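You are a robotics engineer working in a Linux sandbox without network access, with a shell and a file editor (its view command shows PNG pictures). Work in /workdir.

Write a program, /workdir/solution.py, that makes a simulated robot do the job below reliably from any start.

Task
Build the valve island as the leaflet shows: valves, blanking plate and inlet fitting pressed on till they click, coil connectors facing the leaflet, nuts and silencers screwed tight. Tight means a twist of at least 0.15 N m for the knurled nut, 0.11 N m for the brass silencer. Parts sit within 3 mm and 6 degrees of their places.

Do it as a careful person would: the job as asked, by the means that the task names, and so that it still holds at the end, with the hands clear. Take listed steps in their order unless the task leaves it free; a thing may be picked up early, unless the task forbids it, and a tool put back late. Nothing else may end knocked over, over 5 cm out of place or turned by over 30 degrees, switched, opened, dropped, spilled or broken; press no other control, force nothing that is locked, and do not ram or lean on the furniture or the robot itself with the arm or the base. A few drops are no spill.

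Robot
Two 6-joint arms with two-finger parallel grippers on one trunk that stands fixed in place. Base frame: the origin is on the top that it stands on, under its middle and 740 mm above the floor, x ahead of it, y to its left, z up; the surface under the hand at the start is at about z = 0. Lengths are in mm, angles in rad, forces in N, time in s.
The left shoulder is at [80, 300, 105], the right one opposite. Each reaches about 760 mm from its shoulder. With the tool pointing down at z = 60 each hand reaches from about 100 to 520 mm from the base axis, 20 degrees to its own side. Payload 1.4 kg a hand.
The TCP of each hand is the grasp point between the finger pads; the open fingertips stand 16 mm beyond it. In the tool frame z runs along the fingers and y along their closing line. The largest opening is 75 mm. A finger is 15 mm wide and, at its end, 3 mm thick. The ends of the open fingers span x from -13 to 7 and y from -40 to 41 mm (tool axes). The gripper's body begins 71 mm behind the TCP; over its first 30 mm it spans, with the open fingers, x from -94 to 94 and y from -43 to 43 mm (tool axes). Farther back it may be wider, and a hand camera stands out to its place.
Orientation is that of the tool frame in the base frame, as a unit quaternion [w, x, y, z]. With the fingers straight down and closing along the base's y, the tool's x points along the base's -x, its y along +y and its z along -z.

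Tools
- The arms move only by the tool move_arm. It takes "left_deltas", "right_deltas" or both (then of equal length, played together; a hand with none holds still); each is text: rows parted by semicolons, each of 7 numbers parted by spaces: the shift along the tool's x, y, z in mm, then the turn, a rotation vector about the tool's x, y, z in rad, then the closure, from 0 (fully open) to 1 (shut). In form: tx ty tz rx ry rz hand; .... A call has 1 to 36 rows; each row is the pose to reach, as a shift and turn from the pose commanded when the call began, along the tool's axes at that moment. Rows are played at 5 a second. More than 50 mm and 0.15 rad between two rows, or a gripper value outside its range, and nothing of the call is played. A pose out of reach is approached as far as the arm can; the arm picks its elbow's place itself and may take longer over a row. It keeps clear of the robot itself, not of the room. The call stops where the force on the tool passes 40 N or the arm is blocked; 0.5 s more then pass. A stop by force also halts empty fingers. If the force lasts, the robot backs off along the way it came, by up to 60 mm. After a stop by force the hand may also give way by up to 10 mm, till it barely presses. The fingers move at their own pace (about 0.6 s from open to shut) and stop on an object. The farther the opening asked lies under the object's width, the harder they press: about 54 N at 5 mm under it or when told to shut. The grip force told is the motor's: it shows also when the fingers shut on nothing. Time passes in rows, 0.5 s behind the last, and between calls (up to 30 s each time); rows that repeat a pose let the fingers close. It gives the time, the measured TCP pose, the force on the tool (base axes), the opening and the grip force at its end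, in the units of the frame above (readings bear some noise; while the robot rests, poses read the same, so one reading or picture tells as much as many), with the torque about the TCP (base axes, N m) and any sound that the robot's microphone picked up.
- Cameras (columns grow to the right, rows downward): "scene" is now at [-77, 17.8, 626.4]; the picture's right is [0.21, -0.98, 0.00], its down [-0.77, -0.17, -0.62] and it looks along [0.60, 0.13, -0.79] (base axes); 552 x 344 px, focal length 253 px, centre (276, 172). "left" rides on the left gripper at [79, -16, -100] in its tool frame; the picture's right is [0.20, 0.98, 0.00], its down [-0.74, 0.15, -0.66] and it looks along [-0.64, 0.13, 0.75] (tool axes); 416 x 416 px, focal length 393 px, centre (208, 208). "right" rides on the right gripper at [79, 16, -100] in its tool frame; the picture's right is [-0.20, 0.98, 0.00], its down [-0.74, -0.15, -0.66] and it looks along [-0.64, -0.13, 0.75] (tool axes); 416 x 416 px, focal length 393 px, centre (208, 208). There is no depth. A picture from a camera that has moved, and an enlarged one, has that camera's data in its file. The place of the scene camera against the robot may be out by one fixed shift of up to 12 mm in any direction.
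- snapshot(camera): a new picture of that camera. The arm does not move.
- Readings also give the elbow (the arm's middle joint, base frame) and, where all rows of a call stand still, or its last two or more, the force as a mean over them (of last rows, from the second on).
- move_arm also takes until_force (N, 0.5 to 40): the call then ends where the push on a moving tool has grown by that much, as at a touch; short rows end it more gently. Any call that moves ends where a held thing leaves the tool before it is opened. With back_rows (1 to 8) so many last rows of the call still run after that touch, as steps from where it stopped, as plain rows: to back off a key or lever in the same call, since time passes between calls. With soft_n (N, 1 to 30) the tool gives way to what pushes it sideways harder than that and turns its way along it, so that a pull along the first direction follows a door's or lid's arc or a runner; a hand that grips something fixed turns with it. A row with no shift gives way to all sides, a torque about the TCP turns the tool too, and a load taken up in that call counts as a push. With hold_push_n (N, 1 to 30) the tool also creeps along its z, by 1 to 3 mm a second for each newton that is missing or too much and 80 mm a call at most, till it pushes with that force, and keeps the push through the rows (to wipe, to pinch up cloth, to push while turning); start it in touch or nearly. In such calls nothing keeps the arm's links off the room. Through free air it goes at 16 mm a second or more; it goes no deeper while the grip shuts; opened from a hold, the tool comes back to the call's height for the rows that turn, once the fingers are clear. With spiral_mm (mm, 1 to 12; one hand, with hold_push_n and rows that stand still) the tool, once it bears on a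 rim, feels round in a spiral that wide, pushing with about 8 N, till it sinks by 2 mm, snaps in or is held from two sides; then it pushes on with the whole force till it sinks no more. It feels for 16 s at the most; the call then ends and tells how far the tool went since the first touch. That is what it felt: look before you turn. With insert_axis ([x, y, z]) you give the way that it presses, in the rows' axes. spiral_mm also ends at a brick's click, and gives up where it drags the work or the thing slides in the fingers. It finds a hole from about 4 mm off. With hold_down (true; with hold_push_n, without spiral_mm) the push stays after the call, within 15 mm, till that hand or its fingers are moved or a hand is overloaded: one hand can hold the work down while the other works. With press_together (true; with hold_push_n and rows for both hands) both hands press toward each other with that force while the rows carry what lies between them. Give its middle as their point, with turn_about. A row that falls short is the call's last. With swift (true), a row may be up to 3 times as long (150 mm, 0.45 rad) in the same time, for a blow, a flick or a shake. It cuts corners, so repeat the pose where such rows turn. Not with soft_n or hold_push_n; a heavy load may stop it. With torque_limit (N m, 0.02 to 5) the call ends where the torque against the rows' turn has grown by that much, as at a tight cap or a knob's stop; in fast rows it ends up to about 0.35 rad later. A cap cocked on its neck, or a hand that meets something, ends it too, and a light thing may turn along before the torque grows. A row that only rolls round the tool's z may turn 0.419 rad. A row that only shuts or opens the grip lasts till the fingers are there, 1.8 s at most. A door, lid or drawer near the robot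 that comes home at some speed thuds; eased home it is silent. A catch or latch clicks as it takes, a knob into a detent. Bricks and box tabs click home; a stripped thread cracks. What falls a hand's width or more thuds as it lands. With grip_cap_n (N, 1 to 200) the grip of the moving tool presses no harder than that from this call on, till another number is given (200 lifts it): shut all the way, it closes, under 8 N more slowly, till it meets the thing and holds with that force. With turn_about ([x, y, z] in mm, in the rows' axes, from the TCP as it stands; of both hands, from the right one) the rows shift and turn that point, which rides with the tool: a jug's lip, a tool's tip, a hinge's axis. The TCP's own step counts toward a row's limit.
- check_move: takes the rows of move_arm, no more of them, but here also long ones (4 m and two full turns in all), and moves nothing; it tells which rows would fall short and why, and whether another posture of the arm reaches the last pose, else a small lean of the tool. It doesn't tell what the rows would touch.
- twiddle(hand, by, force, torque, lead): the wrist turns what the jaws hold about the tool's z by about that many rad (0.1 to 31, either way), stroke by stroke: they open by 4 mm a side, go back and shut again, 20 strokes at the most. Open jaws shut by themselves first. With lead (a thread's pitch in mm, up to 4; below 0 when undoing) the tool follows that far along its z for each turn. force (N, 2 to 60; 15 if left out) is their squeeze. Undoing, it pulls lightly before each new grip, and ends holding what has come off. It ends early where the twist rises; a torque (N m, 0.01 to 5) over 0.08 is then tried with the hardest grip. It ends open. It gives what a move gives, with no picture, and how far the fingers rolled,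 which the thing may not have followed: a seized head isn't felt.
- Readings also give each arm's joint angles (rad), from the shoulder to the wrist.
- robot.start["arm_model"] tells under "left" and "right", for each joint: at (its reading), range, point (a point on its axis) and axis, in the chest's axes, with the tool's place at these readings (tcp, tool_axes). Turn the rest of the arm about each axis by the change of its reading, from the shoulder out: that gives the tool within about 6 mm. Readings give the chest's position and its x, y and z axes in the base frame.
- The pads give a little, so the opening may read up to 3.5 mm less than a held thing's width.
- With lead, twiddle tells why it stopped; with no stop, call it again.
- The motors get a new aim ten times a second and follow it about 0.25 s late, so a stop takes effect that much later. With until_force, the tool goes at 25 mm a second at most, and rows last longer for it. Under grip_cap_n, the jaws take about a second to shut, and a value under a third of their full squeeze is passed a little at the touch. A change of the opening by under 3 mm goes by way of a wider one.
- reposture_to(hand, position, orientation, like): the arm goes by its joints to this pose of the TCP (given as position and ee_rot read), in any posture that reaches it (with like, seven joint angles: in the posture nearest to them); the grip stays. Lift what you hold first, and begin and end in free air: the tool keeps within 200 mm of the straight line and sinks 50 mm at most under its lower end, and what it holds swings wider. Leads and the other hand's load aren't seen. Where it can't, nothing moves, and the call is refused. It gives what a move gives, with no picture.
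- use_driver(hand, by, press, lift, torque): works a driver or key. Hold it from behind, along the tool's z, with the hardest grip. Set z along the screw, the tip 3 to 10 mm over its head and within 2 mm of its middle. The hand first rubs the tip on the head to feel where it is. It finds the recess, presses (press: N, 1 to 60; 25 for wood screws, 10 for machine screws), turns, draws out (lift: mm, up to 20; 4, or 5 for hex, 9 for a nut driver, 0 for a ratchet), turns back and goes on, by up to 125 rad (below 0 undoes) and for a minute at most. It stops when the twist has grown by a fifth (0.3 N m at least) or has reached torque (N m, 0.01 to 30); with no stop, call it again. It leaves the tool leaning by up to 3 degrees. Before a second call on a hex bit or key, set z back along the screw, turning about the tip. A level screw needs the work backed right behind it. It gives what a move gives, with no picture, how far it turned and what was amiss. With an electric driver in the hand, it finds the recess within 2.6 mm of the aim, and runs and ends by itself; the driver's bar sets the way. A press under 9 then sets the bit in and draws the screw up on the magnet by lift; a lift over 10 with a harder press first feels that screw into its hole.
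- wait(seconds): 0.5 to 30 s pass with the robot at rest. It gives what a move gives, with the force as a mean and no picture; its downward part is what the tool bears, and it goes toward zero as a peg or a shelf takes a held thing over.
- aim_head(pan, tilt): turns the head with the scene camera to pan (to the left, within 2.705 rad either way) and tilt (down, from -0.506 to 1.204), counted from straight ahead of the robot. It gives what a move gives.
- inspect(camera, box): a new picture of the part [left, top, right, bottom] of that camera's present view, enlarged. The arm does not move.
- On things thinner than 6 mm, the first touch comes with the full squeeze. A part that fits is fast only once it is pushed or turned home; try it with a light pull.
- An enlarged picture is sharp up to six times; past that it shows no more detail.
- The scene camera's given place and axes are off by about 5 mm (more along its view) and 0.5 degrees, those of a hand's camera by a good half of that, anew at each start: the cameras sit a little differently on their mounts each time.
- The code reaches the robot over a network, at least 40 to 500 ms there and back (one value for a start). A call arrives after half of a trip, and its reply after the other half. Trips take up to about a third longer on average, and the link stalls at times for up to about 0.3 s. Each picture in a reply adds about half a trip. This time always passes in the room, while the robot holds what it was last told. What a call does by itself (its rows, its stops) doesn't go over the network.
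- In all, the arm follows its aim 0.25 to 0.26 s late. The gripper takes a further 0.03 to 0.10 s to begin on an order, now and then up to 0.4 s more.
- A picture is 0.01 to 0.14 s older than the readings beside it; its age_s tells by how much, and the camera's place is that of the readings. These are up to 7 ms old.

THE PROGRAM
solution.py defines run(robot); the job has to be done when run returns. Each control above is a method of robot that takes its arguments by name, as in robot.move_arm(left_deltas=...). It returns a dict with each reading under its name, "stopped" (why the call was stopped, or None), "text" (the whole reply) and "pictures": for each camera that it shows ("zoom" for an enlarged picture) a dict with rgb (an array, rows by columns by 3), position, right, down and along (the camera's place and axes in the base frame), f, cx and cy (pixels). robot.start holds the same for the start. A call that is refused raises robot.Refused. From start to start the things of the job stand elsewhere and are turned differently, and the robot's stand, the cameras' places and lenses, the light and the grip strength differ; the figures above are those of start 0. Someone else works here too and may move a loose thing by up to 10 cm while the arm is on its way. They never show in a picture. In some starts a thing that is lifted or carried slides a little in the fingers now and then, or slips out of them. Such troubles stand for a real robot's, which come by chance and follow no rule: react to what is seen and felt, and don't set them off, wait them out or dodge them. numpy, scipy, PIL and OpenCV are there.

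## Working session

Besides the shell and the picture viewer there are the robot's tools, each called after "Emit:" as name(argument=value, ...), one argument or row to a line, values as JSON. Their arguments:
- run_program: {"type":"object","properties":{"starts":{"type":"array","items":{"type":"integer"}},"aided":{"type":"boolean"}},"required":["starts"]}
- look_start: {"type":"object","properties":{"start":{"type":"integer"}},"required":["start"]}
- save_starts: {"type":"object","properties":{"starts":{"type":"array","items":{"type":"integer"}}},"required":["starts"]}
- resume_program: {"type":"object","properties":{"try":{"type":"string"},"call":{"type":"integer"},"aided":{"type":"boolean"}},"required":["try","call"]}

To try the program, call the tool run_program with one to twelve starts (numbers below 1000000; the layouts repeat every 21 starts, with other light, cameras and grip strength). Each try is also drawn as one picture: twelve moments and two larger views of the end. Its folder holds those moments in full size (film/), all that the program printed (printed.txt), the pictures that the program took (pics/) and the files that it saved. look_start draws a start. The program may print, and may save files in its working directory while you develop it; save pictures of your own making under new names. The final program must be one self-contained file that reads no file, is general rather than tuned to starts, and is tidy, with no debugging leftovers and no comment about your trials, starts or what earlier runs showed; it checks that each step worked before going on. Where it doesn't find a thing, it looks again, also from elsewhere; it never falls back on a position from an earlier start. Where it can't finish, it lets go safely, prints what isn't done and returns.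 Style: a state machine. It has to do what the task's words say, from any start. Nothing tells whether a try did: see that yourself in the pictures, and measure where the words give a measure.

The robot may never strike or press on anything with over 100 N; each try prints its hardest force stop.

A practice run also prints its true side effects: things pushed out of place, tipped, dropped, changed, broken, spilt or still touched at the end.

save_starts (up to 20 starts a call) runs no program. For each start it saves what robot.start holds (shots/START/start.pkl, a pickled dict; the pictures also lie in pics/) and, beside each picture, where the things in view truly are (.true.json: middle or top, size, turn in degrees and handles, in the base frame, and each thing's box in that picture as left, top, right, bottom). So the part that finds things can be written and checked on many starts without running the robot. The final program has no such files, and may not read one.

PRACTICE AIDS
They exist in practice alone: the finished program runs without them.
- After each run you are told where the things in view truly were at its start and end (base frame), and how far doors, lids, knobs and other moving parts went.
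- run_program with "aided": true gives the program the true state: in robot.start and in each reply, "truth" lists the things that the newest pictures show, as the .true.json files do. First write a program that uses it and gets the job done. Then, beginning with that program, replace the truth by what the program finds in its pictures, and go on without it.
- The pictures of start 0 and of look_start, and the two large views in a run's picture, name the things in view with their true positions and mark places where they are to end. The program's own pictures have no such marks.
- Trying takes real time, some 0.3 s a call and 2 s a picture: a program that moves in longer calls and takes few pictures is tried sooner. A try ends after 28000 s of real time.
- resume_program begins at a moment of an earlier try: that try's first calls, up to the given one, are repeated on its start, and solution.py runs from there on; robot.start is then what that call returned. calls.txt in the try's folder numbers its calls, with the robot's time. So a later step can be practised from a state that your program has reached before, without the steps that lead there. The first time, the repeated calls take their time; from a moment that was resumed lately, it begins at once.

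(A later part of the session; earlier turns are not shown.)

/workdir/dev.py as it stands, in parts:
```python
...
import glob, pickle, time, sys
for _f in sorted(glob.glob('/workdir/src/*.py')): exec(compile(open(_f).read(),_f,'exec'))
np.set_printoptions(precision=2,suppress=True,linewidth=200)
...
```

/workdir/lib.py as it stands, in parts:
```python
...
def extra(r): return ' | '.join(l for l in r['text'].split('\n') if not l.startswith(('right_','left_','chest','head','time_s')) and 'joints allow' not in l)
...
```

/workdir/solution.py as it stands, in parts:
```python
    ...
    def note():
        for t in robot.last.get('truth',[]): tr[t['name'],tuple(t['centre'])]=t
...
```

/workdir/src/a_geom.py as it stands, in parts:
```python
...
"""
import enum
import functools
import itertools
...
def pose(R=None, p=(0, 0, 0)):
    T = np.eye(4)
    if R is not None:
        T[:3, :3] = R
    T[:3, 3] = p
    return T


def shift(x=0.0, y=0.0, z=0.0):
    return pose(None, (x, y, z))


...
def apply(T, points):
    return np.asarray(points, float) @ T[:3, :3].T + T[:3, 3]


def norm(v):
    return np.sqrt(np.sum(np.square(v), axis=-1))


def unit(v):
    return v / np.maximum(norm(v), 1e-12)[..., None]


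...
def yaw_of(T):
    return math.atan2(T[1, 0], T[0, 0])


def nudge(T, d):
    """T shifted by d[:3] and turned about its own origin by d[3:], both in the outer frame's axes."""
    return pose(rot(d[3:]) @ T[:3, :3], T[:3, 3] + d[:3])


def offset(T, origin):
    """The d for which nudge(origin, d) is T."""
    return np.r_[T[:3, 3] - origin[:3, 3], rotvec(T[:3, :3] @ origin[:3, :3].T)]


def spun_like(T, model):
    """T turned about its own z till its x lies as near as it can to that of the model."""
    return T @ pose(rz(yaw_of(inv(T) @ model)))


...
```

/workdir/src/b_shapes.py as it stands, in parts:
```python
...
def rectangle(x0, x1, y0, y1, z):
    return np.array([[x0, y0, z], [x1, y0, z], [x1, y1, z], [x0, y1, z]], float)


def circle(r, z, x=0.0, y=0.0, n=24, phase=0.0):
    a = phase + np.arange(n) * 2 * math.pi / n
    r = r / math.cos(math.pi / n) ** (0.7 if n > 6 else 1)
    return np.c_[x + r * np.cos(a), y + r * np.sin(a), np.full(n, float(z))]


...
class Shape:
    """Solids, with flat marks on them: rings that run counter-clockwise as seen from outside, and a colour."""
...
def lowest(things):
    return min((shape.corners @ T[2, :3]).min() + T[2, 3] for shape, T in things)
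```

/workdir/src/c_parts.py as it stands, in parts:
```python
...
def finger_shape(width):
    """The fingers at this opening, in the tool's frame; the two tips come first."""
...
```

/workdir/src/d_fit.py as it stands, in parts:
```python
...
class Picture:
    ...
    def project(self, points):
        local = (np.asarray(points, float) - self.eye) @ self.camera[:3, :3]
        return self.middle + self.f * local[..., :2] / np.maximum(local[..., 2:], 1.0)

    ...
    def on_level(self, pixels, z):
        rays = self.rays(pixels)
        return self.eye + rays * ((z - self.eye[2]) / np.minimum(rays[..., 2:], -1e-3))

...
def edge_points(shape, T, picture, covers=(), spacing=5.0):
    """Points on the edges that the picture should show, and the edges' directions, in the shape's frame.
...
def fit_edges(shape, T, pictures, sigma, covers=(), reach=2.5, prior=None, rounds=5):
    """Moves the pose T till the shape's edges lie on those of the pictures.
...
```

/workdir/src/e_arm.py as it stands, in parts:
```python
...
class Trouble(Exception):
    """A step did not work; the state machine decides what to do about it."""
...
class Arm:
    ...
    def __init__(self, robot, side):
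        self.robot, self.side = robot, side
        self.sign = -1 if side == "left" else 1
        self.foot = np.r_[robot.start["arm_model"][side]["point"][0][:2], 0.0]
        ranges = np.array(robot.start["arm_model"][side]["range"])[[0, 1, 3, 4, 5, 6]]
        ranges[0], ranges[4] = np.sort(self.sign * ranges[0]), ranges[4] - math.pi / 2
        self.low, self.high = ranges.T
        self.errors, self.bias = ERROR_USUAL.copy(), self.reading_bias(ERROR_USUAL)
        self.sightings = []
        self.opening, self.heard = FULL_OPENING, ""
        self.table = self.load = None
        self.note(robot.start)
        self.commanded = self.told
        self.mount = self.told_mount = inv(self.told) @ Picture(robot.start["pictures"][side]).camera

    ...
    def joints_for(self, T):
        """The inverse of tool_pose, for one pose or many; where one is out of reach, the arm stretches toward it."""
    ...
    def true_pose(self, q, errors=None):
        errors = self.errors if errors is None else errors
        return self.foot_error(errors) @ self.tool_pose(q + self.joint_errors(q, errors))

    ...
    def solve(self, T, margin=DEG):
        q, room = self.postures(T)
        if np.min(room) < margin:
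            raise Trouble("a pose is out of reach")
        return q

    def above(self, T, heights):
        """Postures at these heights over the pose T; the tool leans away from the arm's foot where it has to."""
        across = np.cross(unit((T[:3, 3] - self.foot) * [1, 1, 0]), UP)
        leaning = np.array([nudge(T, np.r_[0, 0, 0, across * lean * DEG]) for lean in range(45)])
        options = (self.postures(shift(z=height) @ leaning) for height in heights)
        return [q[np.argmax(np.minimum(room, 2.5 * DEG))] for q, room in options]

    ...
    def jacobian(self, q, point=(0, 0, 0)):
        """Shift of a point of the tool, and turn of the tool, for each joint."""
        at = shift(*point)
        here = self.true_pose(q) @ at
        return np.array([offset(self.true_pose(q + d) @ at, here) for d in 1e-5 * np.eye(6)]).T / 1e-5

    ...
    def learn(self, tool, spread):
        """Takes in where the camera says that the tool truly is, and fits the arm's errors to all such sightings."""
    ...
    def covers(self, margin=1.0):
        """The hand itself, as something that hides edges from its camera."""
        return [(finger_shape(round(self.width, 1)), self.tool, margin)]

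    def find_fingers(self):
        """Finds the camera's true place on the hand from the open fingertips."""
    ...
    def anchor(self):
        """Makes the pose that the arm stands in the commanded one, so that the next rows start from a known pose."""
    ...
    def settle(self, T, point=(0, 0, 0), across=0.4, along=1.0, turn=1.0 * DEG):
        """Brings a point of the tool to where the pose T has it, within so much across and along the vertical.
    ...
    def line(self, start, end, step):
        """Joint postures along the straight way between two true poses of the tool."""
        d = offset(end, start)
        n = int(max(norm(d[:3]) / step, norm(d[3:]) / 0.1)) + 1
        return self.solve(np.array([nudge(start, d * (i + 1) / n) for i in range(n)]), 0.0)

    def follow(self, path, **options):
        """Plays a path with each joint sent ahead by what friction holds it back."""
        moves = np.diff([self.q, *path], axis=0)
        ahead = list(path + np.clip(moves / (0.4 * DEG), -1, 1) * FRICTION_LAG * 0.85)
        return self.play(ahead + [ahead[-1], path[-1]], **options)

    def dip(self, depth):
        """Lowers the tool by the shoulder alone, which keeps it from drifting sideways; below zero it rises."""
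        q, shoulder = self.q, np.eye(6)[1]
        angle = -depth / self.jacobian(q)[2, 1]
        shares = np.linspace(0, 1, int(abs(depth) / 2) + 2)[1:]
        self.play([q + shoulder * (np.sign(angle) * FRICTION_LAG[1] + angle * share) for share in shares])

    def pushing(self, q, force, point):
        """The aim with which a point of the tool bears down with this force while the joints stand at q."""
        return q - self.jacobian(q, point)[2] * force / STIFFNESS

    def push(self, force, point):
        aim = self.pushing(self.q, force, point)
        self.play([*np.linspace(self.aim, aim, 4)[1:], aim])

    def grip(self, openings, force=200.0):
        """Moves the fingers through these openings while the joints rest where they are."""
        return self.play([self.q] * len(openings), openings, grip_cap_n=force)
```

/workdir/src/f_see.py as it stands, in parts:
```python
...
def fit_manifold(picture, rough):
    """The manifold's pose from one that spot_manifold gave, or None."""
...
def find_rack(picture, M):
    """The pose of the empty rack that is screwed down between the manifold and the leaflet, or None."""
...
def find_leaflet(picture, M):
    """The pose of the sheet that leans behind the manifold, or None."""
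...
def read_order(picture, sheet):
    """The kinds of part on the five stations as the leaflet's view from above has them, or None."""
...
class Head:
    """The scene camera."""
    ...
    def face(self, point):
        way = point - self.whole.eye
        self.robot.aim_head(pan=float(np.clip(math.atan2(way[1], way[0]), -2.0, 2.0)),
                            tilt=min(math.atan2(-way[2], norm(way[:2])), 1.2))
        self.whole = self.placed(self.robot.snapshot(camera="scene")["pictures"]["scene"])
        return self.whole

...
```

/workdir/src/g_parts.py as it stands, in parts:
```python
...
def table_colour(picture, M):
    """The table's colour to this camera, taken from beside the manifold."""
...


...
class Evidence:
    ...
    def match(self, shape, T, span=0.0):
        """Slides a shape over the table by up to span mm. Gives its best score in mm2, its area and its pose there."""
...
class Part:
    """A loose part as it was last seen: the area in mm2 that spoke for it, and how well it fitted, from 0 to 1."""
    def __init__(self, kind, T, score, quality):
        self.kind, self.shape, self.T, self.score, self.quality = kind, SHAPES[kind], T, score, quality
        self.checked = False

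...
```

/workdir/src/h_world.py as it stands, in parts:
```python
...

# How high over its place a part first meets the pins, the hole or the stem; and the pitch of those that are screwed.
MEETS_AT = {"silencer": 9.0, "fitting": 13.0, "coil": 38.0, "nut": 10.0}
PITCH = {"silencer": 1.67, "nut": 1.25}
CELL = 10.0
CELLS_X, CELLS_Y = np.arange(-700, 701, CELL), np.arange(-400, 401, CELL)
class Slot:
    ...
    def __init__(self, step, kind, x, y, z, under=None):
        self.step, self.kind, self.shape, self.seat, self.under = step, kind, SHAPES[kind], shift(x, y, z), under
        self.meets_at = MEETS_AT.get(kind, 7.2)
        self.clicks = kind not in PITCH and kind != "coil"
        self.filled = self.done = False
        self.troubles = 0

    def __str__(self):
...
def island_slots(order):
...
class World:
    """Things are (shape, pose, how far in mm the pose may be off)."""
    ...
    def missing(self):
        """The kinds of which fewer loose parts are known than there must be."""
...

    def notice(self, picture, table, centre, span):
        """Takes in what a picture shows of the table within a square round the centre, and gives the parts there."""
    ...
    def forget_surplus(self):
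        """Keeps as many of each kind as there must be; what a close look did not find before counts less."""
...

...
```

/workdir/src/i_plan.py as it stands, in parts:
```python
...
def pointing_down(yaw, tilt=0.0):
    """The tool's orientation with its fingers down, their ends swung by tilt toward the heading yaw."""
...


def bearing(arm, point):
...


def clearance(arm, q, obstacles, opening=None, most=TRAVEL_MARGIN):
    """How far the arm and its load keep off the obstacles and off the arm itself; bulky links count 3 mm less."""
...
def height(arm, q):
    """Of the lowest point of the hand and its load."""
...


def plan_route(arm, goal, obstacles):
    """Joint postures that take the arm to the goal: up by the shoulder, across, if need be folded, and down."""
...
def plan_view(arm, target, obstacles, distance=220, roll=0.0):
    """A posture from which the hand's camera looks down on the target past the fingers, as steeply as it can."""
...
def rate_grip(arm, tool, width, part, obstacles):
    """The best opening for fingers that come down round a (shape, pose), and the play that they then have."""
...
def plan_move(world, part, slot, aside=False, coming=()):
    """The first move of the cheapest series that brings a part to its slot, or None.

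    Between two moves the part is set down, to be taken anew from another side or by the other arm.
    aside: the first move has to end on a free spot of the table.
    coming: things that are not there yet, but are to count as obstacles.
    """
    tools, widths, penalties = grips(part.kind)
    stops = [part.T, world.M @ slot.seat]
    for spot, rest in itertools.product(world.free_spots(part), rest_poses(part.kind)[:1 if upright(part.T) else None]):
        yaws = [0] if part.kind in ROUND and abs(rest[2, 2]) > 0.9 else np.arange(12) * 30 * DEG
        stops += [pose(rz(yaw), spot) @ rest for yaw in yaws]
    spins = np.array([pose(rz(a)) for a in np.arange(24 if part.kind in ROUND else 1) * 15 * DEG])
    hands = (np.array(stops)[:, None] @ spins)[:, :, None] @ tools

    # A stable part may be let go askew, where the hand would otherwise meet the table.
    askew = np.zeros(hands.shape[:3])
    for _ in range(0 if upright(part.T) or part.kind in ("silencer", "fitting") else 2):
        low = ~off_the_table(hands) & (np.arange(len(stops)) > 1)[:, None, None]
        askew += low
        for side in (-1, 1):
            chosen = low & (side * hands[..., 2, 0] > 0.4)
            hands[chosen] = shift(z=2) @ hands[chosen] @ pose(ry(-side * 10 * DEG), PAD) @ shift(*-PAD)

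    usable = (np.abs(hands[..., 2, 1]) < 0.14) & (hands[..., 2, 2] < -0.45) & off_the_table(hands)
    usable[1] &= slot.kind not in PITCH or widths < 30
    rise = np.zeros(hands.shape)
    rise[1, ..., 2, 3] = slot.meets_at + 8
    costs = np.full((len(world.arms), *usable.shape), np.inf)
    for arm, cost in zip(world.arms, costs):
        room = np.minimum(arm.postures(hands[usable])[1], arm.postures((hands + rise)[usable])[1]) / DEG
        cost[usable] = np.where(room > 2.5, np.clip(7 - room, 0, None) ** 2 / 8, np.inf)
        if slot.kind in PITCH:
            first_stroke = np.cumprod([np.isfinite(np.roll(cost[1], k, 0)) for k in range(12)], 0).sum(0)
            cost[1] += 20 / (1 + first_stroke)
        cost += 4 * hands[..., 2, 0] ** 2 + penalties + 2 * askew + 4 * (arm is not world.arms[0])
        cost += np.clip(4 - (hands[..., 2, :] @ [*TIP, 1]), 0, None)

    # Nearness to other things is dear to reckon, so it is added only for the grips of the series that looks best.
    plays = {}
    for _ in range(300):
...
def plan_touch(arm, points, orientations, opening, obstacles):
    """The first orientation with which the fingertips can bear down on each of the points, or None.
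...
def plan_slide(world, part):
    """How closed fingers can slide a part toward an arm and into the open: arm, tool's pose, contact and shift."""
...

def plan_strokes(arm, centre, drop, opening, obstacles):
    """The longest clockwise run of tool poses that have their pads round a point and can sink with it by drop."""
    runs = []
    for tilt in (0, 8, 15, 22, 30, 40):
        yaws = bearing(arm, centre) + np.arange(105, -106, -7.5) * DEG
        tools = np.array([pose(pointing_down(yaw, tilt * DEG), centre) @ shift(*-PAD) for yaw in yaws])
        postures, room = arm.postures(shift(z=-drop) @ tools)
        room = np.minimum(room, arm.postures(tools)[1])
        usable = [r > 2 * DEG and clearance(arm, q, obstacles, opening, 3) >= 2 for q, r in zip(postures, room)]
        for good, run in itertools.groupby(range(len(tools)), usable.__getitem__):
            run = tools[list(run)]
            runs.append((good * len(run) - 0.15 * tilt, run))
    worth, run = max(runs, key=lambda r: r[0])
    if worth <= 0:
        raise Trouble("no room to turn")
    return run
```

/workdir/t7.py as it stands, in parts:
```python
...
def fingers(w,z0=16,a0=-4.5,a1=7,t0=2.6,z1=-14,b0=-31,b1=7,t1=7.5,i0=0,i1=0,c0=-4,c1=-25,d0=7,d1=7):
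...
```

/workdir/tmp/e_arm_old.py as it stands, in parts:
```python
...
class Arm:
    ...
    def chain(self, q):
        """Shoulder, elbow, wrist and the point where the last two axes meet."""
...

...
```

```bash
cd /workdir; cat > ed.py <<'E'
def sub(fn,a,b):
    import glob
    fn=glob.glob('/workdir/src/%s_*'%fn)[0] if len(fn)==1 else '/workdir/'+fn
    s=open(fn).read(); assert s.count(a)>=1,(fn,a); open(fn,'w').write(s.replace(a,b))
def between(fn,a,b,new):
    """replace from the start of a up to (not including) b"""
    import glob
    fn=glob.glob('/workdir/src/%s_*'%fn)[0] if len(fn)==1 else '/workdir/'+fn
    s=open(fn).read(); i=s.index(a); j=s.index(b,i+1) if b else len(s); open(fn,'w').write(s[:i]+new+s[j:])
E
python3 - <<'E'
from ed import *
sub('h','''# How high over its place a part first meets the pins, the hole or the stem; and the pitch of those that are screwed.
MEETS_AT = {"silencer": 9.0, "fitting": 13.0, "coil": 38.0, "nut": 10.0}
PITCH = {"silencer": 1.67, "nut": 1.25}
''','''# How high over its place a part first meets the pins, the hole or the stem.
MEETS_AT = {"silencer": 9.0, "fitting": 13.0, "coil": 38.0, "nut": 10.0}

# Of those that are screwed: the thread's length and pitch, how high up the fingertips take them, and N m for tight.
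Thread = collections.namedtuple("Thread", "length pitch grip_height tight")
THREADS = {"silencer": Thread(5.0, 1.67, 20.0, 0.11), "nut": Thread(8.0, 1.25, 4.5, 0.15)}

''')
sub('h','''        self.meets_at = MEETS_AT.get(kind, 7.2)
        self.clicks = kind not in PITCH and kind != "coil"
        self.filled = self.done = False
        self.troubles = 0
''','''        self.meets_at, self.thread = MEETS_AT.get(kind, 7.2), THREADS.get(kind)
        self.rests_at = self.thread.length if self.thread else 0.0
        self.clicks = not self.thread and kind != "coil"
        self.filled = self.fast = self.done = False
        self.troubles = 0
''')
sub('a','import enum\n','import collections\nimport enum\n')
sub('i','stops = [part.T, world.M @ slot.seat]','stops = [part.T, world.M @ shift(z=slot.rests_at) @ slot.seat]')
sub('i','usable[1] &= slot.kind not in PITCH or widths < 30','usable[1] &= not slot.thread or widths < 30')
sub('i','slot.meets_at + 8','slot.meets_at - slot.rests_at + 8')
sub('i','if slot.kind in PITCH:','if slot.thread:')
between('i','def plan_strokes','        postures, room = arm.postures(shift(z=-drop)','''def plan_strokes(arm, centre, drop, opening, obstacles):
    """The longest clockwise run of tool poses whose fingers reach down round a point, and can sink with it by drop."""
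    runs = []
    for tilt in (0, 8, 15, 22, 30):
        hand = pose(pointing_down(0, tilt * DEG)) @ shift(*-PAD)
        hand = shift(z=-lowest([(finger_shape(opening), hand)])) @ hand
        tools = np.array([pose(rz(bearing(arm, centre) + a * DEG), centre) for a in np.arange(105, -106, -7.5)]) @ hand
''')
E
cat > src/j_skills.py <<'E'
# ----------------------------------------------------------------------------------------------------------
# What an arm does with the help of its camera
# ----------------------------------------------------------------------------------------------------------

class Worker:
    """An arm at work. `local` is the manifold's pose as its camera last saw it from close by."""

    def __init__(self, arm, world):
        self.arm, self.world, self.local = arm, world, None

    # Getting about

    def move(self, path, **options):
        if not self.arm.follow(path, **options):
            raise Trouble(f"the {self.arm.side} arm fell short")

    def travel(self, goal):
        route = plan_route(self.arm, goal, self.world.obstacles(self.arm))
        self.move([q for q in route for _ in range(2)][:-1])

    def rise(self, by):
        self.move(self.arm.above(self.arm.tool, np.linspace(0, by, int(by / 7) + 2)[1:]))

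    def approach(self, tool, over):
        """Travels to well over a pose of the tool, and comes down to so far over it."""
        high, *path = self.arm.above(tool, over + np.array([18, 12, 6, 0]))
        self.travel(high)
        self.move(path)

    def set_opening(self, opening):
        if abs(self.arm.width - opening) > 1:
            self.arm.grip([opening])

    def let_go(self, obstacles):
        """Eases the fingers open as far as there is room, and takes them up off the part."""
        arm = self.arm
        T = arm.tool @ arm.load.T
        opening = rate_grip(arm, arm.tool, arm.width + 1, (Shape([box(*[0, 1] * 3)]), T), obstacles)[0]
        arm.grip([arm.width + 3.5, arm.width + 3.5, opening])
        top, arm.load = apply(T, arm.load.shape.corners)[:, 2].max(), None
        self.rise(max(top + 8 - height(arm, arm.q), 20))

    # Looking

    def sight(self, span):
        """Finds the island in the hand's picture within span mm, and so learns more of the arm's errors."""
        arm, M = self.arm, self.world.M
        island, covers = self.world.island()
        picture, covers = arm.picture(), covers + arm.covers(2)
        centre = picture.on_level(picture.middle - [0, 80], DECK)
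        T = search(island, M, picture, centre, span, np.arange(-6, 7, 3) * DEG, covers)
        fit = fit_edges(island, T, [picture], [30, 30, 30, 0.1, 0.1, 0.1], covers, reach=6, rounds=7)
        tool, lever = M @ inv(fit.T) @ arm.tool, np.eye(6)
        lever[:3, 3:] = -np.cross(np.eye(3), tool[:3, 3] - M[:3, 3])
        trace("sight", fit.support, fit.count, d6(offset(tool, arm.tool)))
        show("sight", picture, [(island, fit.T)], covers)
        if fit.support > 0.6 and fit.count > 100:
            arm.learn(tool, lever @ fit.spread @ lever.T)
            if arm.table is None:
                arm.table = table_colour(picture, fit.T)

    def look_at(self, point, span):
        """Goes to look down on the table round a point, and gives the parts there."""
        self.travel(plan_view(self.arm, point, self.world.obstacles(self.arm)))
        return self.world.notice(self.arm.picture(), self.arm.table, point, span)

    def close_up(self, shape, T, margin):
        return self.arm.picture(apply(T, shape.corners), margin)

    def fit_part(self, kind, T, picture, span, sigma, covers):
        """Fits a part that is expected at T, give or take span mm; a hexagon is tried at several turns."""
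        shape, fits = SHAPES[kind], []
        for turn in (0, 20, -20) if kind in ("silencer", "fitting") else (0,):
            guess = T @ pose(rz(turn * DEG))
            found = search(shape, guess, picture, apply(T, shape.centre), span, covers=covers, grain=0.6)
            guess[:3, 3] += apply(found, shape.centre) - apply(guess, shape.centre)
            fits.append(fit_edges(shape, guess, [picture], sigma, covers, reach=1.5 + span / 10, rounds=6))
        return max(fits, key=lambda f: f.support)

    def locate(self, part, span):
        """Measures a part that lies just under the fingers."""
        covers = self.arm.covers(1.5) + [(s, T, 1) for s, T, _ in self.world.obstacles(part, *self.world.arms)]
        picture = self.close_up(part.shape, part.T, span + 3)
        fit = self.fit_part(part.kind, part.T, picture, span, [4, 4, 4, 0.012, 0.012, 0.12], covers)
        trace("locate", fit.support, d6(offset(fit.T, part.T)))
        show("locate", picture, [(part.shape, fit.T)], covers)
        if fit.support < 0.45:
            raise Trouble(f"the {part.kind} is not where it was")
        part.T = fit.T

    def measure_load(self):
        """Measures how the part sits between the fingers; it may have slid."""
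        arm, load = self.arm, self.arm.load
        T = arm.tool @ load.T
        picture = self.close_up(load.shape, T, 7)
        axes = np.kron(np.eye(2), arm.tool[:3, :3])
        stiffness = axes @ np.diag(np.array([2, 1, 2, 0.012, 0.03, 0.015]) ** -2) @ axes.T
        fit = self.fit_part(load.kind, T, picture, 7, stiffness, arm.covers()[:1])
        trace("load", fit.support, d6(offset(inv(arm.tool) @ fit.T, load.T)), arm.width)
        show("load", picture, [(load.shape, fit.T)], arm.covers()[:1])
        if fit.support < 0.4:
            raise Trouble(f"the {load.kind} is not held as it should be")
        load.T = inv(arm.tool) @ fit.T

    def measure_island(self):
        island, covers = self.world.island()
        picture, covers = self.arm.picture(), covers + self.arm.covers(1.5)
        fit = fit_edges(island, self.world.M, [picture], [2.5, 2.5, 2.5, 0.005, 0.005, 0.008], covers, reach=5, rounds=7)
        trace("island", fit.support, fit.count, d6(offset(fit.T, self.world.M)))
        show("island", picture, [(island, fit.T)], covers)
        if fit.support < 0.5:
            raise Trouble("the island is not where it should be")
        self.local = fit.T

    def measure_seated(self, slot, height_over):
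        """How far a part on the island is off its place, which it is expected to be so high over."""
        self.measure_island()
        seat = self.local @ slot.seat
        covers = self.arm.covers(1.5) + [(MANIFOLD, self.local, -0.5)]
        covers += [(s.shape, self.local @ s.seat, -0.3) for s in self.world.slots if s.filled and s is not slot]
        T = shift(z=height_over) @ seat
        picture = self.close_up(slot.shape, T, 10)
        fit = self.fit_part(slot.kind, T, picture, 8, [2, 2, 2, 0.02, 0.02, 0.1], covers)
        fit = fit_edges(slot.shape, fit.T, [picture], [0.15, 0.15, 9, 0.02, 0.02, 9], covers, reach=2, prior=T)
        trace("seated", fit.support, d6(offset(fit.T, seat)))
        show("seated", picture, [(slot.shape, fit.T)], covers)
        return fit

    # Putting a part in

    def hand_for(self, T):
        """The tool's pose that brings the load to T; a round one is turned no more than it has to be."""
        arm = self.arm
        return (spun_like(T, arm.tool @ arm.load.T) if arm.load.kind in ROUND else T) @ inv(arm.load.T)

    def height_over(self, slot):
        return (inv(self.local @ slot.seat) @ self.arm.tool @ self.arm.load.T)[2, 3]

    def enter(self, slot, aside):
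        """Lines the load up just over its pins, hole or stem, shifted by aside, and dips it. True if it went in."""
        arm = self.arm
        for over in (3.5, 2.5):
            self.measure_load()
            self.measure_island()
            foot = arm.load.T[:3, 3]
            way = arm.jacobian(arm.q, foot)[:3, 1]
            goal = shift(*(aside + slot.meets_at * UP + (over + 1) * way / way[2] - UP)) @ self.local @ slot.seat
            ok = arm.settle(self.hand_for(goal), foot)
            trace("settled", ok, d6(offset(arm.tool @ shift(*foot), self.hand_for(goal) @ shift(*foot))))
        arm.dip(9, foot)
        trace("dipped", slot.meets_at - self.height_over(slot), d6(offset(arm.tool, self.hand_for(self.local @ slot.seat))))
        return self.height_over(slot) < max(slot.meets_at - 3.5, slot.rests_at + 1.5)

    def bear_down(self, point, forces):
        """Pushes harder and harder till something clicks, and eases off. True if the click has held."""
        for force in forces:
            if "snap" not in self.arm.heard.split("pop")[-1]:
                self.arm.push(force, point)
        self.arm.push(0, point)
        return "snap" in self.arm.heard.split("pop")[-1]

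    def stroke(self, tools, sink):
        """Turns what the fingers hold through these poses while it sinks, and gives the twist against it at the end."""
        tools = np.array([shift(z=-sink * share) @ T for share, T in zip(np.linspace(0, 1, len(tools)), tools)])
        self.move(self.arm.solve(tools, 0.0), grip_cap_n=SCREW_GRIP)
        return self.arm.moment[2]


SCREW_GRIP = 28.0


E
cat > src/k_job.py <<'E'
# ----------------------------------------------------------------------------------------------------------
# The job
# ----------------------------------------------------------------------------------------------------------

State = enum.Enum("State", "FIND_MANIFOLD READ_LEAFLET SURVEY CALIBRATE CHOOSE SEARCH EXAMINE SLIDE FETCH SET_DOWN "
                           "INSERT SEAT PRESS SCREW VERIFY RECOVER FINISH")
MOST_TROUBLES = 12


class Job:
    """Each state is the method of its name, and gives the next state. Trouble in any of them leads to RECOVER."""

    def __init__(self, robot):
        self.robot, self.head = robot, Head(robot)
        self.world = World([Arm(robot, side) for side in ("left", "right")])
        self.worker = Worker(self.world.arms[0], self.world)
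        self.slot = self.part = self.move = self.slide_plan = None
        self.searches, self.troubles = 0, 0

    @property
    def arm(self):
        return self.worker.arm

    def run(self, state=State.FIND_MANIFOLD):
        while state:
            checkpoint(self, state)
            try:
                state = getattr(self, state.name.lower())()
            except (Trouble, self.robot.Refused) as trouble:
                trace("TROUBLE", trouble)
                self.troubles += 1
                state = State.RECOVER if self.troubles < MOST_TROUBLES else State.FINISH

    # Keeping the arms out of the way

    def parking(self, arm, swung_out):
        azimuth, radius = (-arm.sign * 70 * DEG, 280) if swung_out else (arm.first_azimuth, 160)
        return arm.joints_for(pose(pointing_down(azimuth), arm.foot + rz(azimuth) @ [radius - 18, 0, 140]))

    def park(self, arm, swung_out):
        goal = self.parking(arm, swung_out)
        if np.abs(arm.q - goal).max() > 5 * DEG:
            Worker(arm, self.world).travel(goal)

    def employ(self, arm):
        """Parks the other arm. True if this one is ready for work, False if it has yet to be calibrated."""
        if arm is not self.arm:
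            self.park(self.arm, self.arm is self.world.arms[0])
            self.worker = Worker(arm, self.world)
        return arm.calibrated

    # Getting to know the workplace

    def find_manifold(self):
        world, head = self.world, self.head
        pictures = itertools.chain([head.whole], (head.face(np.array([350, y, 0])) for y in (0, 250, -250)))
        rough = next((T for T in map(spot_manifold, pictures) if T is not None), None)
        if rough is not None:
            world.arms.sort(key=lambda arm: norm(arm.foot - rough[:3, 3]))
        for arm in world.arms:
            arm.anchor()
            goal = self.parking(arm, rough is not None and arm is world.arms[0])
            arm.play([np.r_[arm.q[0], goal[1:]], goal])
        if rough is None:
            raise Trouble("no manifold in sight")
        self.worker = Worker(world.arms[0], world)
        head.face(rough[:3, 3])
        picture = head.picture(apply(rough, MANIFOLD.corners), 40)
        M = fit_manifold(picture, rough)
        if M is None:
            raise Trouble("the manifold can't be made out")
        head.table, head.correction = table_colour(picture, M), shift(z=-M[2, 3])
        world.M = pose(rz(yaw_of(M)), M[:3, 3] * [1, 1, 0])
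        world.fixtures += [(MANIFOLD, world.M, 4), (MANIFOLD_BASE, world.M, 4)]
        rack = find_rack(head.picture(apply(world.M, rectangle(-200, 200, 70, 170, 20)), 30), world.M)
        if rack is not None:
            world.fixtures.append((RACK, rack, 4))
        return State.READ_LEAFLET

    def read_leaflet(self):
        world = self.world
        for swung_out, margin in ((True, 50), (True, 120), (False, 80)):
            self.park(self.arm, swung_out)
            picture = self.head.picture(apply(world.M, box(-250, 250, 220, 400, 0, 265).corners[[0, 1, 6, 7]]), margin)
            sheet = find_leaflet(picture, world.M)
            order = sheet is not None and read_order(self.head.picture(apply(sheet, [147, 65, 0]), 70), sheet)
            trace("leaflet", sheet is not None, order)
            if order:
                world.fixtures.append((EASEL, pose(rz(yaw_of(sheet)), sheet[:3, 3] * [1, 1, 0]), 8))
                world.slots = island_slots(order)
                return State.SURVEY
        raise Trouble("the leaflet can't be read")

    def scan_table(self, near, enough):
        """Goes over the table with the head camera, from a point outward, till enough() holds."""
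        world = self.world
        tiles = [apply(world.M, rectangle(x - 100, x + 100, y - 100, y + 100, 20))
                 for x in range(-600, 601, 200) for y in (-200, 0, 200)]
        for tile in sorted(tiles, key=lambda t: norm(t.mean(0) - near)):
            if not enough():
                world.notice(self.head.picture(tile, 45), self.head.table, tile.mean(0), 112)

    def survey(self):
        self.scan_table(apply(self.world.M, [-2000, 0, 0]), lambda: False)
        self.world.forget_surplus()
        return State.CALIBRATE

    def calibrate(self):
        """Has the hand look at the manifold from several postures; this also shows what lies behind it."""
        world, worker, arm = self.world, self.worker, self.arm
        worker.set_opening(FULL_OPENING)
        views = [(apply(world.M, [x, 20, DECK]), roll * DEG) for x, roll in ((-130, 0), (130, 0), (0, 50), (0, -50))]
        for target, roll in sorted(views[:2], key=lambda view: norm(view[0] - arm.foot)) + views[2:]:
            worker.travel(plan_view(arm, target, world.obstacles(arm), roll=roll))
            if arm.mount is arm.told_mount:
                arm.find_fingers()
                trace("fingers", d6(offset(arm.mount, arm.told_mount)))
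            if arm.mount is not arm.told_mount:
                worker.sight(20 if arm.sightings else 40)
            if arm.sightings and world.missing():
                world.notice(arm.picture(), arm.table, target, 110)
        arm.calibrated = len(arm.sightings) >= 3
        trace("errors", arm.errors[:6] / DEG, arm.errors[6:9], arm.errors[9:] / DEG)
        if not arm.calibrated:
            raise Trouble(f"the {arm.side} hand doesn't find the manifold")
        return State.SEARCH if world.missing() and not self.searches else State.CHOOSE

    def search(self):
        """Looks for missing parts: with the head, the arm out of the way now here and now there, then with the hand."""
        world, main = self.world, self.world.arms[0]
        self.searches += 1
        near = world.M[:3, 3] if self.part is None else self.part.middle
        self.employ(main)
        for swung_out in (True, False):
            if world.missing():
                self.park(main, swung_out)
                self.scan_table(near, lambda: not world.missing())
        nooks = apply(world.M, [(x, y, 10) for x in (-240, -80, 80, 240) for y in (-80, 70, 170)])
        for point in sorted(nooks, key=lambda p: norm(p - near)):
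            if world.missing() and norm(point - main.foot) > 120:
                self.worker.look_at(point, 100)
        world.forget_surplus()
        if self.slot and not any(p.kind == self.slot.kind for p in world.loose):
            self.troubles += 3
            raise Trouble(f"no {self.slot.kind} is to be found")
        return State.CHOOSE

    # Deciding

    def choose(self):
        """Picks the next part of the leaflet's present step, nearest first, and the way to handle it."""
        world = self.world
        world.forget_surplus()
        waiting = [s for s in world.slots if not s.done]
        if not waiting:
            return State.FINISH
        self.slot = min(waiting, key=lambda s: (s.step, not s.filled))
        if self.slot.filled:
            return State.VERIFY
        pairs = [(p, s) for p in world.loose for s in waiting if p.kind == s.kind and not s.filled]
        pairs.sort(key=lambda pair: norm(pair[0].middle - world.arms[0].foot))
        due = [(p, s) for p, s in pairs if s.step == self.slot.step]
        if not due:
            return State.SEARCH
        for part, slot in pairs:
            if slot.step > 3 and not part.spaced:
                coming = [(s.shape, world.M @ s.seat, 4) for s in waiting if s.step <= slot.step and s is not slot]
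                move = plan_move(world, part, slot, True, coming)
                if gap([(part.shape, part.T)], coming, 80) < 80 and (move is None or move.play < 3):
                    trace("hemmed in", part.kind)
                    state = self.take_on(part, slot, aside=slot.step > self.slot.step)
                    if state:
                        return state
                part.spaced = True
        for part, slot in due:
            state = self.take_on(part, slot, aside=False)
            if state:
                return state
        stuck = due[0][0]
        for part, slot in pairs:
            if part is not stuck and gap([(part.shape, part.T)], [(stuck.shape, stuck.T)], 40) < 40:
                state = self.take_on(part, slot, aside=True)
                if state:
                    return state
        self.part, self.slide_plan = stuck, plan_slide(world, stuck)
        if self.slide_plan is None:
            stuck.checked = False
            raise Trouble(f"the {stuck.kind} can't be got at")
        return State.SLIDE if self.employ(self.slide_plan[0]) else State.CALIBRATE

    def take_on(self, part, slot, aside):
        """The state that begins to move this part, or None if it can't be gripped."""
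        self.part = part
        if not part.checked:
            return State.EXAMINE
        self.move = plan_move(self.world, part, slot, aside)
        if self.move is None:
            return None
        self.slot = slot
        return State.FETCH if self.employ(self.move.arm) else State.CALIBRATE

    def examine(self):
        """Has a hand look at the part from close by, which tells how it lies and whether it is still there."""
        world, part = self.world, self.part
        arm = min(world.arms, key=lambda a: abs(norm(part.middle - a.foot) - 380) - 150 * (a is self.arm))
        if not self.employ(arm):
            return State.CALIBRATE
        self.worker.travel(plan_view(arm, part.middle, world.obstacles(arm, part)))
        world.loose.remove(part)
        picture = arm.picture()
        found = [p for p in world.notice(picture, arm.table, part.middle, 110) if p.kind == part.kind]
        show("examine", picture, [(p.shape, p.T) for p in world.loose])
        trace("examine", part.kind, [(p.quality, d6(offset(p.T, part.T))) for p in found])
        for p in found:
            p.checked = norm(p.middle - part.middle) < 45
        if not any(p.checked for p in found):
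            world.not_found.append(part)
            raise Trouble(f"the {part.kind} is not where it was")
        return State.CHOOSE

    # Handling a loose part

    def slide(self):
        worker, part = self.worker, self.part
        arm, tool, contact, step = self.slide_plan
        worker.set_opening(0)
        worker.approach(tool, 15)
        before, part.checked = part.middle, False
        worker.locate(part, 15)
        tool = shift(*(part.middle - before)) @ tool
        arm.settle(shift(z=8) @ tool, contact, 1.5, 3.0, 3 * DEG)
        arm.dip(10, contact)
        arm.push(3, contact)
        trace("touch", apply(arm.tool, contact) - apply(tool, contact))
        worker.move([arm.pushing(q, 3, contact) for q in arm.line(arm.tool, shift(*step) @ arm.tool, 4)])
        trace("slid", apply(arm.tool, contact) - apply(tool, contact), step)
        part.T = shift(*step) @ part.T
        worker.rise(45)
        return State.CHOOSE

    def fetch(self):
        world, worker, arm, part, move = self.world, self.worker, self.arm, self.part, self.move

        def hand():
            return (spun_like(part.T, move.source) if part.kind in ROUND else part.T) @ move.grip

        opening, play = rate_grip(arm, hand(), move.width, (part.shape, part.T), world.obstacles(part, arm))
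        trace("fetch", arm.side, part.kind, "tilt", math.asin(hand()[2, 0]) / DEG, "width", move.width, opening, play, move.final)
        world.failed_poses.append(hand())
        part.checked = False
        worker.set_opening(opening)
        over = max(hand()[2, 3], apply(part.T, part.shape.corners)[:, 2].max()) + 22 - hand()[2, 3]
        worker.approach(hand(), over)
        worker.locate(part, 14)
        for stage in np.arange(min(over, 24), 0, -12 if play > 5 else -6):
            high = arm.true_pose(arm.above(hand(), [stage])[0])
            worker.move(arm.line(arm.tool, high, 6))
            arm.settle(high, TIP, max(0.6, play / 4), 3.0, 2 * DEG)
            if stage == 12:
                worker.locate(part, 4)
        worker.move(arm.line(arm.tool, shift(z=1) @ hand(), 4))
        arm.settle(hand(), PAD, 1.0, 1.2, 1.2 * DEG)
        trace("at grip", d6(offset(arm.tool, hand())))
        held = inv(arm.tool) @ part.T
        arm.grip([0])
        if abs(arm.width + 0.6 - move.width) > 3.5:
            raise Trouble(f"the fingers did not close on the {part.kind}")
        world.failed_poses.pop()
        world.loose.remove(part)
        planned = inv(hand()) @ part.T
        arm.load = Part(part.kind, nudge(planned, offset(held, planned) * [1, 0, 1, 0, 1, 0]), part.score, part.quality)
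        worker.rise(25)
        worker.measure_load()
        return State.INSERT if move.final else State.SET_DOWN

    def set_down(self):
        world, worker, arm, part = self.world, self.worker, self.arm, self.part

        def hand():
            held = arm.load.T
            return self.move.target @ inv(spun_like(held, inv(self.move.grip)) if part.kind in ROUND else held)

        worker.approach(hand(), 10)
        worker.measure_load()
        middle = apply(arm.load.T, part.shape.centre)
        arm.settle(shift(z=6) @ hand(), middle, 5.0, 2.0, 1.5 * DEG)
        arm.dip(9, middle)
        arm.push(2, middle)
        T = arm.tool @ arm.load.T
        trace("set down", d6(offset(arm.tool, hand())))
        part.T, part.spaced = shift(z=-lowest([(part.shape, T)])) @ T, True
        worker.let_go(world.obstacles(arm))
        world.loose.append(part)
        return State.EXAMINE

    # Building

    def insert(self):
        """Carries the part over its place and gets it onto its pins or stem, or into its hole."""
        worker, arm, slot = self.worker, self.arm, self.slot
        held = spun_like(arm.load.T, inv(self.move.grip)) if slot.kind in ROUND else arm.load.T
        worker.approach(self.move.target @ inv(held), slot.meets_at - slot.rests_at + 10)
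        worker.sight(12)
        arm.heard = ""
        ahead = unit((arm.tool @ arm.mount)[:3, 2] * [1, 1, 0])
        for along, across in ((0, 0), (1.2, 0), (-1.2, 0), (0, 1.2), (0, -1.2)):
            if worker.enter(slot, along * ahead + across * np.cross(UP, ahead)):
                return State.SEAT
            arm.dip(worker.height_over(slot) - slot.meets_at - 5, arm.load.T[:3, 3])
        raise Trouble(f"the {slot} does not go in")

    def seat(self):
        """Takes the part down to its place and pushes it home, or gives it its first turn."""
        world, worker, arm, slot = self.world, self.worker, self.arm, self.slot
        foot = arm.load.T[:3, 3]
        if slot.thread:
            arm.push(2, foot)
            centre, obstacles = (arm.tool @ arm.load.T)[:3, 3], world.obstacles(arm)
            tools = [pose(rz(-a * DEG), centre) @ shift(*-centre) @ arm.tool for a in np.arange(0, 181, 7.5)]
            postures, room = arm.postures(np.array(tools))
            clear = [r > DEG and clearance(arm, q, obstacles, arm.width + 8, 3) >= 2 for q, r in zip(postures, room)]
            tools = tools[:1 + np.cumprod(clear[1:]).sum()]
            twist = worker.stroke(tools, 1.5)
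            trace("first stroke", len(tools) * 7.5, twist, worker.height_over(slot))
        else:
            worker.move(arm.line(arm.tool, worker.hand_for(shift(z=-1) @ worker.local @ slot.seat), 3))
            trace("down", d6(offset(arm.tool @ arm.load.T, worker.local @ slot.seat)), arm.heard)
            slot.fast = worker.bear_down(foot, (3, 5, 7, 10) if slot.clicks else (3,)) or not slot.clicks
            trace("pushed", d6(offset(arm.tool @ arm.load.T, worker.local @ slot.seat)), arm.heard)
        worker.let_go(world.obstacles(arm))
        slot.filled = True
        return State.VERIFY

    def verify(self):
        """Looks at a part on the island: is it there, and does it have to be pressed, screwed or put right?"""
        world, worker, arm, slot = self.world, self.worker, self.arm, self.slot
        top = apply(world.M @ slot.seat, slot.shape.high * UP)
        if norm(apply(arm.tool, TIP) - top) > 40:
            worker.travel(plan_view(arm, top, world.obstacles(arm), 170))
            worker.sight(15)
        fit = worker.measure_seated(slot, 0 if slot.fast else slot.rests_at)
        miss = offset(fit.T, worker.local @ slot.seat)
        self.standing = miss[2]
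        if fit.support < 0.35:
            slot.filled = slot.fast = False
            raise Trouble(f"the {slot} is not in its place")
        if not slot.fast:
            return State.SCREW if slot.thread else State.PRESS
        slot.done, self.troubles = True, 0
        return State.CHOOSE

    def press(self):
        """Presses on top of a part that has not clicked."""
        world, worker, arm, slot = self.world, self.worker, self.arm, self.slot
        top = apply(worker.local @ slot.seat, [0, -4, 34] if slot.kind in VALVE_COLOURS else slot.shape.high * UP)
        yaws = yaw_of(world.M) + np.array([90, -90, *([0, 180] if slot.kind not in VALVE_COLOURS else [])]) * DEG
        opening = 8 if slot.kind in ROUND else 14
        orientations = [pointing_down(yaw, tilt * DEG) for tilt in range(0, 41, 5) for yaw in yaws]
        touch = plan_touch(arm, [top], orientations, opening, world.obstacles(arm, slot))
        if touch is None:
            raise Trouble(f"the {slot} can't be pressed")
        tool, contact = touch
        worker.set_opening(opening)
        worker.approach(tool, self.standing + 8)
        worker.measure_island()
        arm.settle(shift(z=self.standing + 3) @ tool, contact, 0.8, 1.5, 1.5 * DEG)
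        arm.heard = ""
        arm.dip(5, contact)
        slot.fast = worker.bear_down(contact, (5, 9, 14, 20))
        trace("pressed", apply(arm.tool, contact) - top, arm.heard)
        worker.rise(40 if slot.kind in VALVE_COLOURS else 15)
        if not slot.fast:
            raise Trouble(f"the {slot} does not click")
        return State.VERIFY

    def screw(self):
        """Turns the part stroke by stroke till it has twice held against more than the twist that is asked for."""
        world, worker, arm, slot = self.world, self.worker, self.arm, self.slot
        thread, opening = slot.thread, HOLDS[slot.kind][0][2] + 13
        standing = float(np.clip(self.standing, 0, thread.length))
        centre = apply(worker.local @ slot.seat, (thread.grip_height + standing) * UP)
        stack = [s for s in world.slots if s.seat[0, 3] == slot.seat[0, 3]]
        tools = plan_strokes(arm, centre, standing, opening, world.obstacles(arm, *stack))
        advance = thread.pitch * (len(tools) - 1) * 7.5 / 360
        trace("strokes", len(tools) * 7.5 - 7.5, math.acos(-tools[0][2, 2]) / DEG)
        worker.set_opening(opening)
        worker.approach(tools[0], 26)
        worker.move(arm.above(tools[0], (20, 15, 10, 5, 1)))
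        sunk = tight = 0
        for _ in range(int((thread.length + 5) / advance)):
            arm.settle(shift(z=-sunk) @ tools[0], PAD, 1.5, 1.5, 3 * DEG)
            arm.grip([0, 0], SCREW_GRIP)
            if abs(arm.width + 13 - opening) > 4:
                raise Trouble(f"the fingers did not close on the {slot}")
            sink = min(advance, standing - sunk)
            twist = worker.stroke(shift(z=-sunk) @ tools, sink)
            trace("stroke", twist, arm.width, d6(offset(arm.tool @ shift(*PAD), shift(z=-sunk - sink) @ tools[-1] @ shift(*PAD))))
            sunk, tight = sunk + sink, tight + 1 if twist > thread.tight + 0.02 else 0
            arm.grip([opening])
            if tight == 2:
                worker.rise(28)
                slot.fast = True
                return State.VERIFY
            worker.move(arm.solve(shift(z=-sunk) @ tools[::-1], 0.0))
        raise Trouble(f"the {slot} does not get tight")

    # Trouble, and the end

    def recover(self):
        """Takes the hand up and away from whatever went wrong."""
        world, worker, arm = self.world, self.worker, self.arm
        arm.anchor()
        if not world.slots:
            return State.FIND_MANIFOLD if world.M is None else State.READ_LEAFLET
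        if arm.load and arm.width > 5:
            worker.rise(20)
            return State.INSERT if self.move.final else State.SET_DOWN
        if arm.load:
            self.part.T, arm.load = arm.tool @ arm.load.T, None
        if arm.opening == 0 and arm.width > 2:
            arm.grip([arm.width + 10])
        if height(arm, arm.q) < 110:
            worker.rise(min(120 - height(arm, arm.q), 60))
        return State.CHOOSE if arm.calibrated else State.CALIBRATE

    def finish(self):
        try:
            self.park(self.arm, self.arm is self.world.arms[0])
        except (Trouble, self.robot.Refused) as trouble:
            print("The arm could not be parked:", trouble)
        undone = [str(s) for s in self.world.slots if not s.done] if self.world.slots else ["all of it"]
        print("Not done: " + ", ".join(undone) if undone else "The valve island is built.")


def run(robot):
    Job(robot).run()
E
python3 - <<'E'
from ed import *
sub('e','''        self.table = self.load = None
        self.note(robot.start)
        self.commanded = self.told
''','''        self.table, self.load, self.calibrated = None, None, False
        self.note(robot.start)
        self.commanded, self.first_azimuth = self.told, self.q[0]
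''')
sub('e','''        """The hand itself, as something that hides edges from its camera."""
        return [(finger_shape(round(self.width, 1)), self.tool, margin)]''','''        """The fingers and their load, as things that hide edges from the hand's camera."""
        load = [(self.load.shape, self.tool @ self.load.T, margin)] if self.load else []
        return [(finger_shape(round(self.width, 1)), self.tool, margin)] + load''')
sub('e','''    def dip(self, depth):
        """Lowers the tool by the shoulder alone,''','''    def dip(self, depth, point):
        """Lowers a point of the tool by the shoulder alone,''')
sub('e','angle = -depth / self.jacobian(q)[2, 1]','angle = -depth / self.jacobian(q, point)[2, 1]')
sub('g','self.checked = False','self.checked = self.spaced = False')
E
cat > devtail.py <<'E'


# ---------------- development only ----------------
import os, pickle, time, traceback, sys
_LOG = []; _S = {'n': 0, 'pic': 0, 't': 0, 'rec': []}
def _fmt(a):
    if isinstance(a, (float, np.floating)): return '%.2f' % a
    if isinstance(a, np.ndarray): return '[' + ' '.join('%.1f' % v for v in a.ravel()) + ']'
    if isinstance(a, (list, tuple)): return '(' + ' '.join(map(_fmt, a)) + ')'
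    return str(a)
def trace(*a):
    if not _LOG: _LOG.append(open('log.txt', 'w'))
    print(*map(_fmt, a), file=_LOG[0], flush=True)
def d6(d): return np.r_[d[:3], d[3:] / DEG]
def show(name, pic, items, covers=()):
    im = (pic.rgb[..., ::-1] * 1.2).clip(0, 255).astype('u1').copy()
    for shape, T in items:
        for u in pic.project(apply(T, edge_points(shape, T, pic, covers)[0])):
            cv2.circle(im, (int(u[0] * 16), int(u[1] * 16)), 10, (0, 255, 0), -1, cv2.LINE_AA, 4)
    t = '%d %s' % (_S['n'], name)
    cv2.putText(im, t, (3, 14), 0, .45, (0, 0, 0), 3); cv2.putText(im, t, (3, 14), 0, .45, (0, 255, 255), 1)
    cv2.imwrite('o%04d_%s.jpg' % (_S['n'], name), im)
    _dump({'name': name, 'png': cv2.imencode('.png', pic.rgb)[1], 'f': pic.f, 'middle': pic.middle, 'camera': pic.camera,
           'poses': [T for _, T in items], 'kinds': [next((k for k in SHAPES if SHAPES[k] is s), None) for s, _ in items],
           'tool': _S['job'].arm.tool, 'width': _S['job'].arm.width, 'truth': _S.get('truth')}, 'r%04d_%s.pkl' % (_S['n'], name))
def _named():
    g = globals(); d = {k: v for k, v in g.items() if isinstance(v, (Shape, type)) and getattr(v, '__module__', __name__) == Shape.__module__ or k in ('Thread', 'State')}
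    d.update({'S_' + k: v for k, v in SHAPES.items()}); d['robot'] = _S.get('robot'); return d
def _dump(o, fn):
    ids = {id(v): k for k, v in _named().items() if v is not None}
    with open(fn, 'wb') as f:
        class P(pickle.Pickler):
            def persistent_id(s, x): return ids.get(id(x))
        P(f).dump(o)
def _load(fn):
    d = _named()
    class U(pickle.Unpickler):
        def persistent_load(s, k): return d[k]
    return U(open(fn, 'rb')).load()
class _Stop(BaseException): pass
class _Spy:
    def __init__(s, robot): s._r = robot; s.start = robot.start; s.Refused = robot.Refused
    def __getattr__(s, k):
        f = getattr(s._r, k)
        def g(**kw):
            _S['n'] += 1
            try: r = f(**kw)
            except s.Refused as e: trace('   #%d' % _S['n'], k, 'REFUSED', str(e)[:200]); raise
            if r.get('truth'): _S['truth'] = r['truth']
            _S['t'] = r.get('time_s', _S['t'])
            if k not in ('snapshot', 'inspect'):
                h = kw.get('hand') or ('right' if 'right_deltas' in kw else 'left')
                x = ' | '.join(l for l in r['text'].split('\n') if not l.startswith(('right_', 'left_', 'chest', 'head', 'time_s')) and 'joints allow' not in l)
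                trace('   #%d' % _S['n'], k, kw.get(h + '_deltas', '').count(';') + 1, 't', r.get('time_s'), 'F', r.get(h + '_ft_force'), 'M', r.get(h + '_moment'), 'w', r.get(h + '_gripper_width'), r.get(h + '_grasp_force'), r.get(h + '_position'))
                if x.strip(): trace('  !%d' % _S['n'], x[:300])
            return r
        return g
def checkpoint(job, state):
    _S['job'] = job; job.head.whole._tones = None
    trace('==', _S['n'], 't%d' % _S['t'], state.name, job.slot or '')
    _dump((job, state.name), 'c%04d.pkl' % _S['n'])
    if HOOK(job, state): raise _Stop()
def run(robot):
    robot = _S['robot'] = _Spy(robot)
    try:
        if RESUME:
            d = '/workdir/runs/%s/' % RESUME[0]
            robot.start = pickle.load(open(d + 'start.pkl', 'rb')); _S['n'] = RESUME[1]
            job, name = _load(d + 'c%04d.pkl' % RESUME[1]); state = State[RESUME[2] if len(RESUME) > 2 else name]
        else:
            job, state = Job(robot), State.FIND_MANIFOLD
        pickle.dump(robot.start, open('start.pkl', 'wb')); _S['job'] = job
        job.run(state)
    except _Stop: trace('stopped by hook')
    except Exception: trace(traceback.format_exc()); print(traceback.format_exc()[-300:])
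E
cat > build.py <<'E'
"""build.py final | build.py [-r try call [STATE]] [-x 'stop expression'] [-f extra.py]"""
import sys,glob,re
a=sys.argv[1:]; s=''.join(open(f).read() for f in sorted(glob.glob('/workdir/src/*.py')))
if a==['final']:
    s=''.join(l for l in s.splitlines(True) if not re.match(r'\s*(trace|show|checkpoint)\(',l))
else:
    def opt(k):
        if k not in a: return []
        r=a[a.index(k)+1:]; return r[:next((i for i,x in enumerate(r) if x in('-r','-x','-f')),len(r))]
    r=opt('-r'); s+=open('/workdir/devtail.py').read()
    s+='RESUME = %r\ndef HOOK(job, state): return %s\n'%(r and [r[0],int(r[1]),*r[2:]],(opt('-x') or ['False'])[0])
    for f in opt('-f'): s+=open(f).read()
compile(s,'solution.py','exec'); open('/workdir/solution.py','w').write(s)
E
cat > lg <<'E'
#!/bin/bash
# lg RUN [from call] [lines]
d=$(ls -d /workdir/runs/*$1|tail -1); awk -v n=${2:-0} '/^== /{on=($2>=n)} on' $d/log.txt | grep -v "^   #" | head -${3:-200} | cut -c1-170
E
python3 build.py -x 'job.troubles>=2 or _S["t"]>330'; df -h /workdir | tail -1
```

```text
/dev/vda        252G  2.6G   79G   4% /
```

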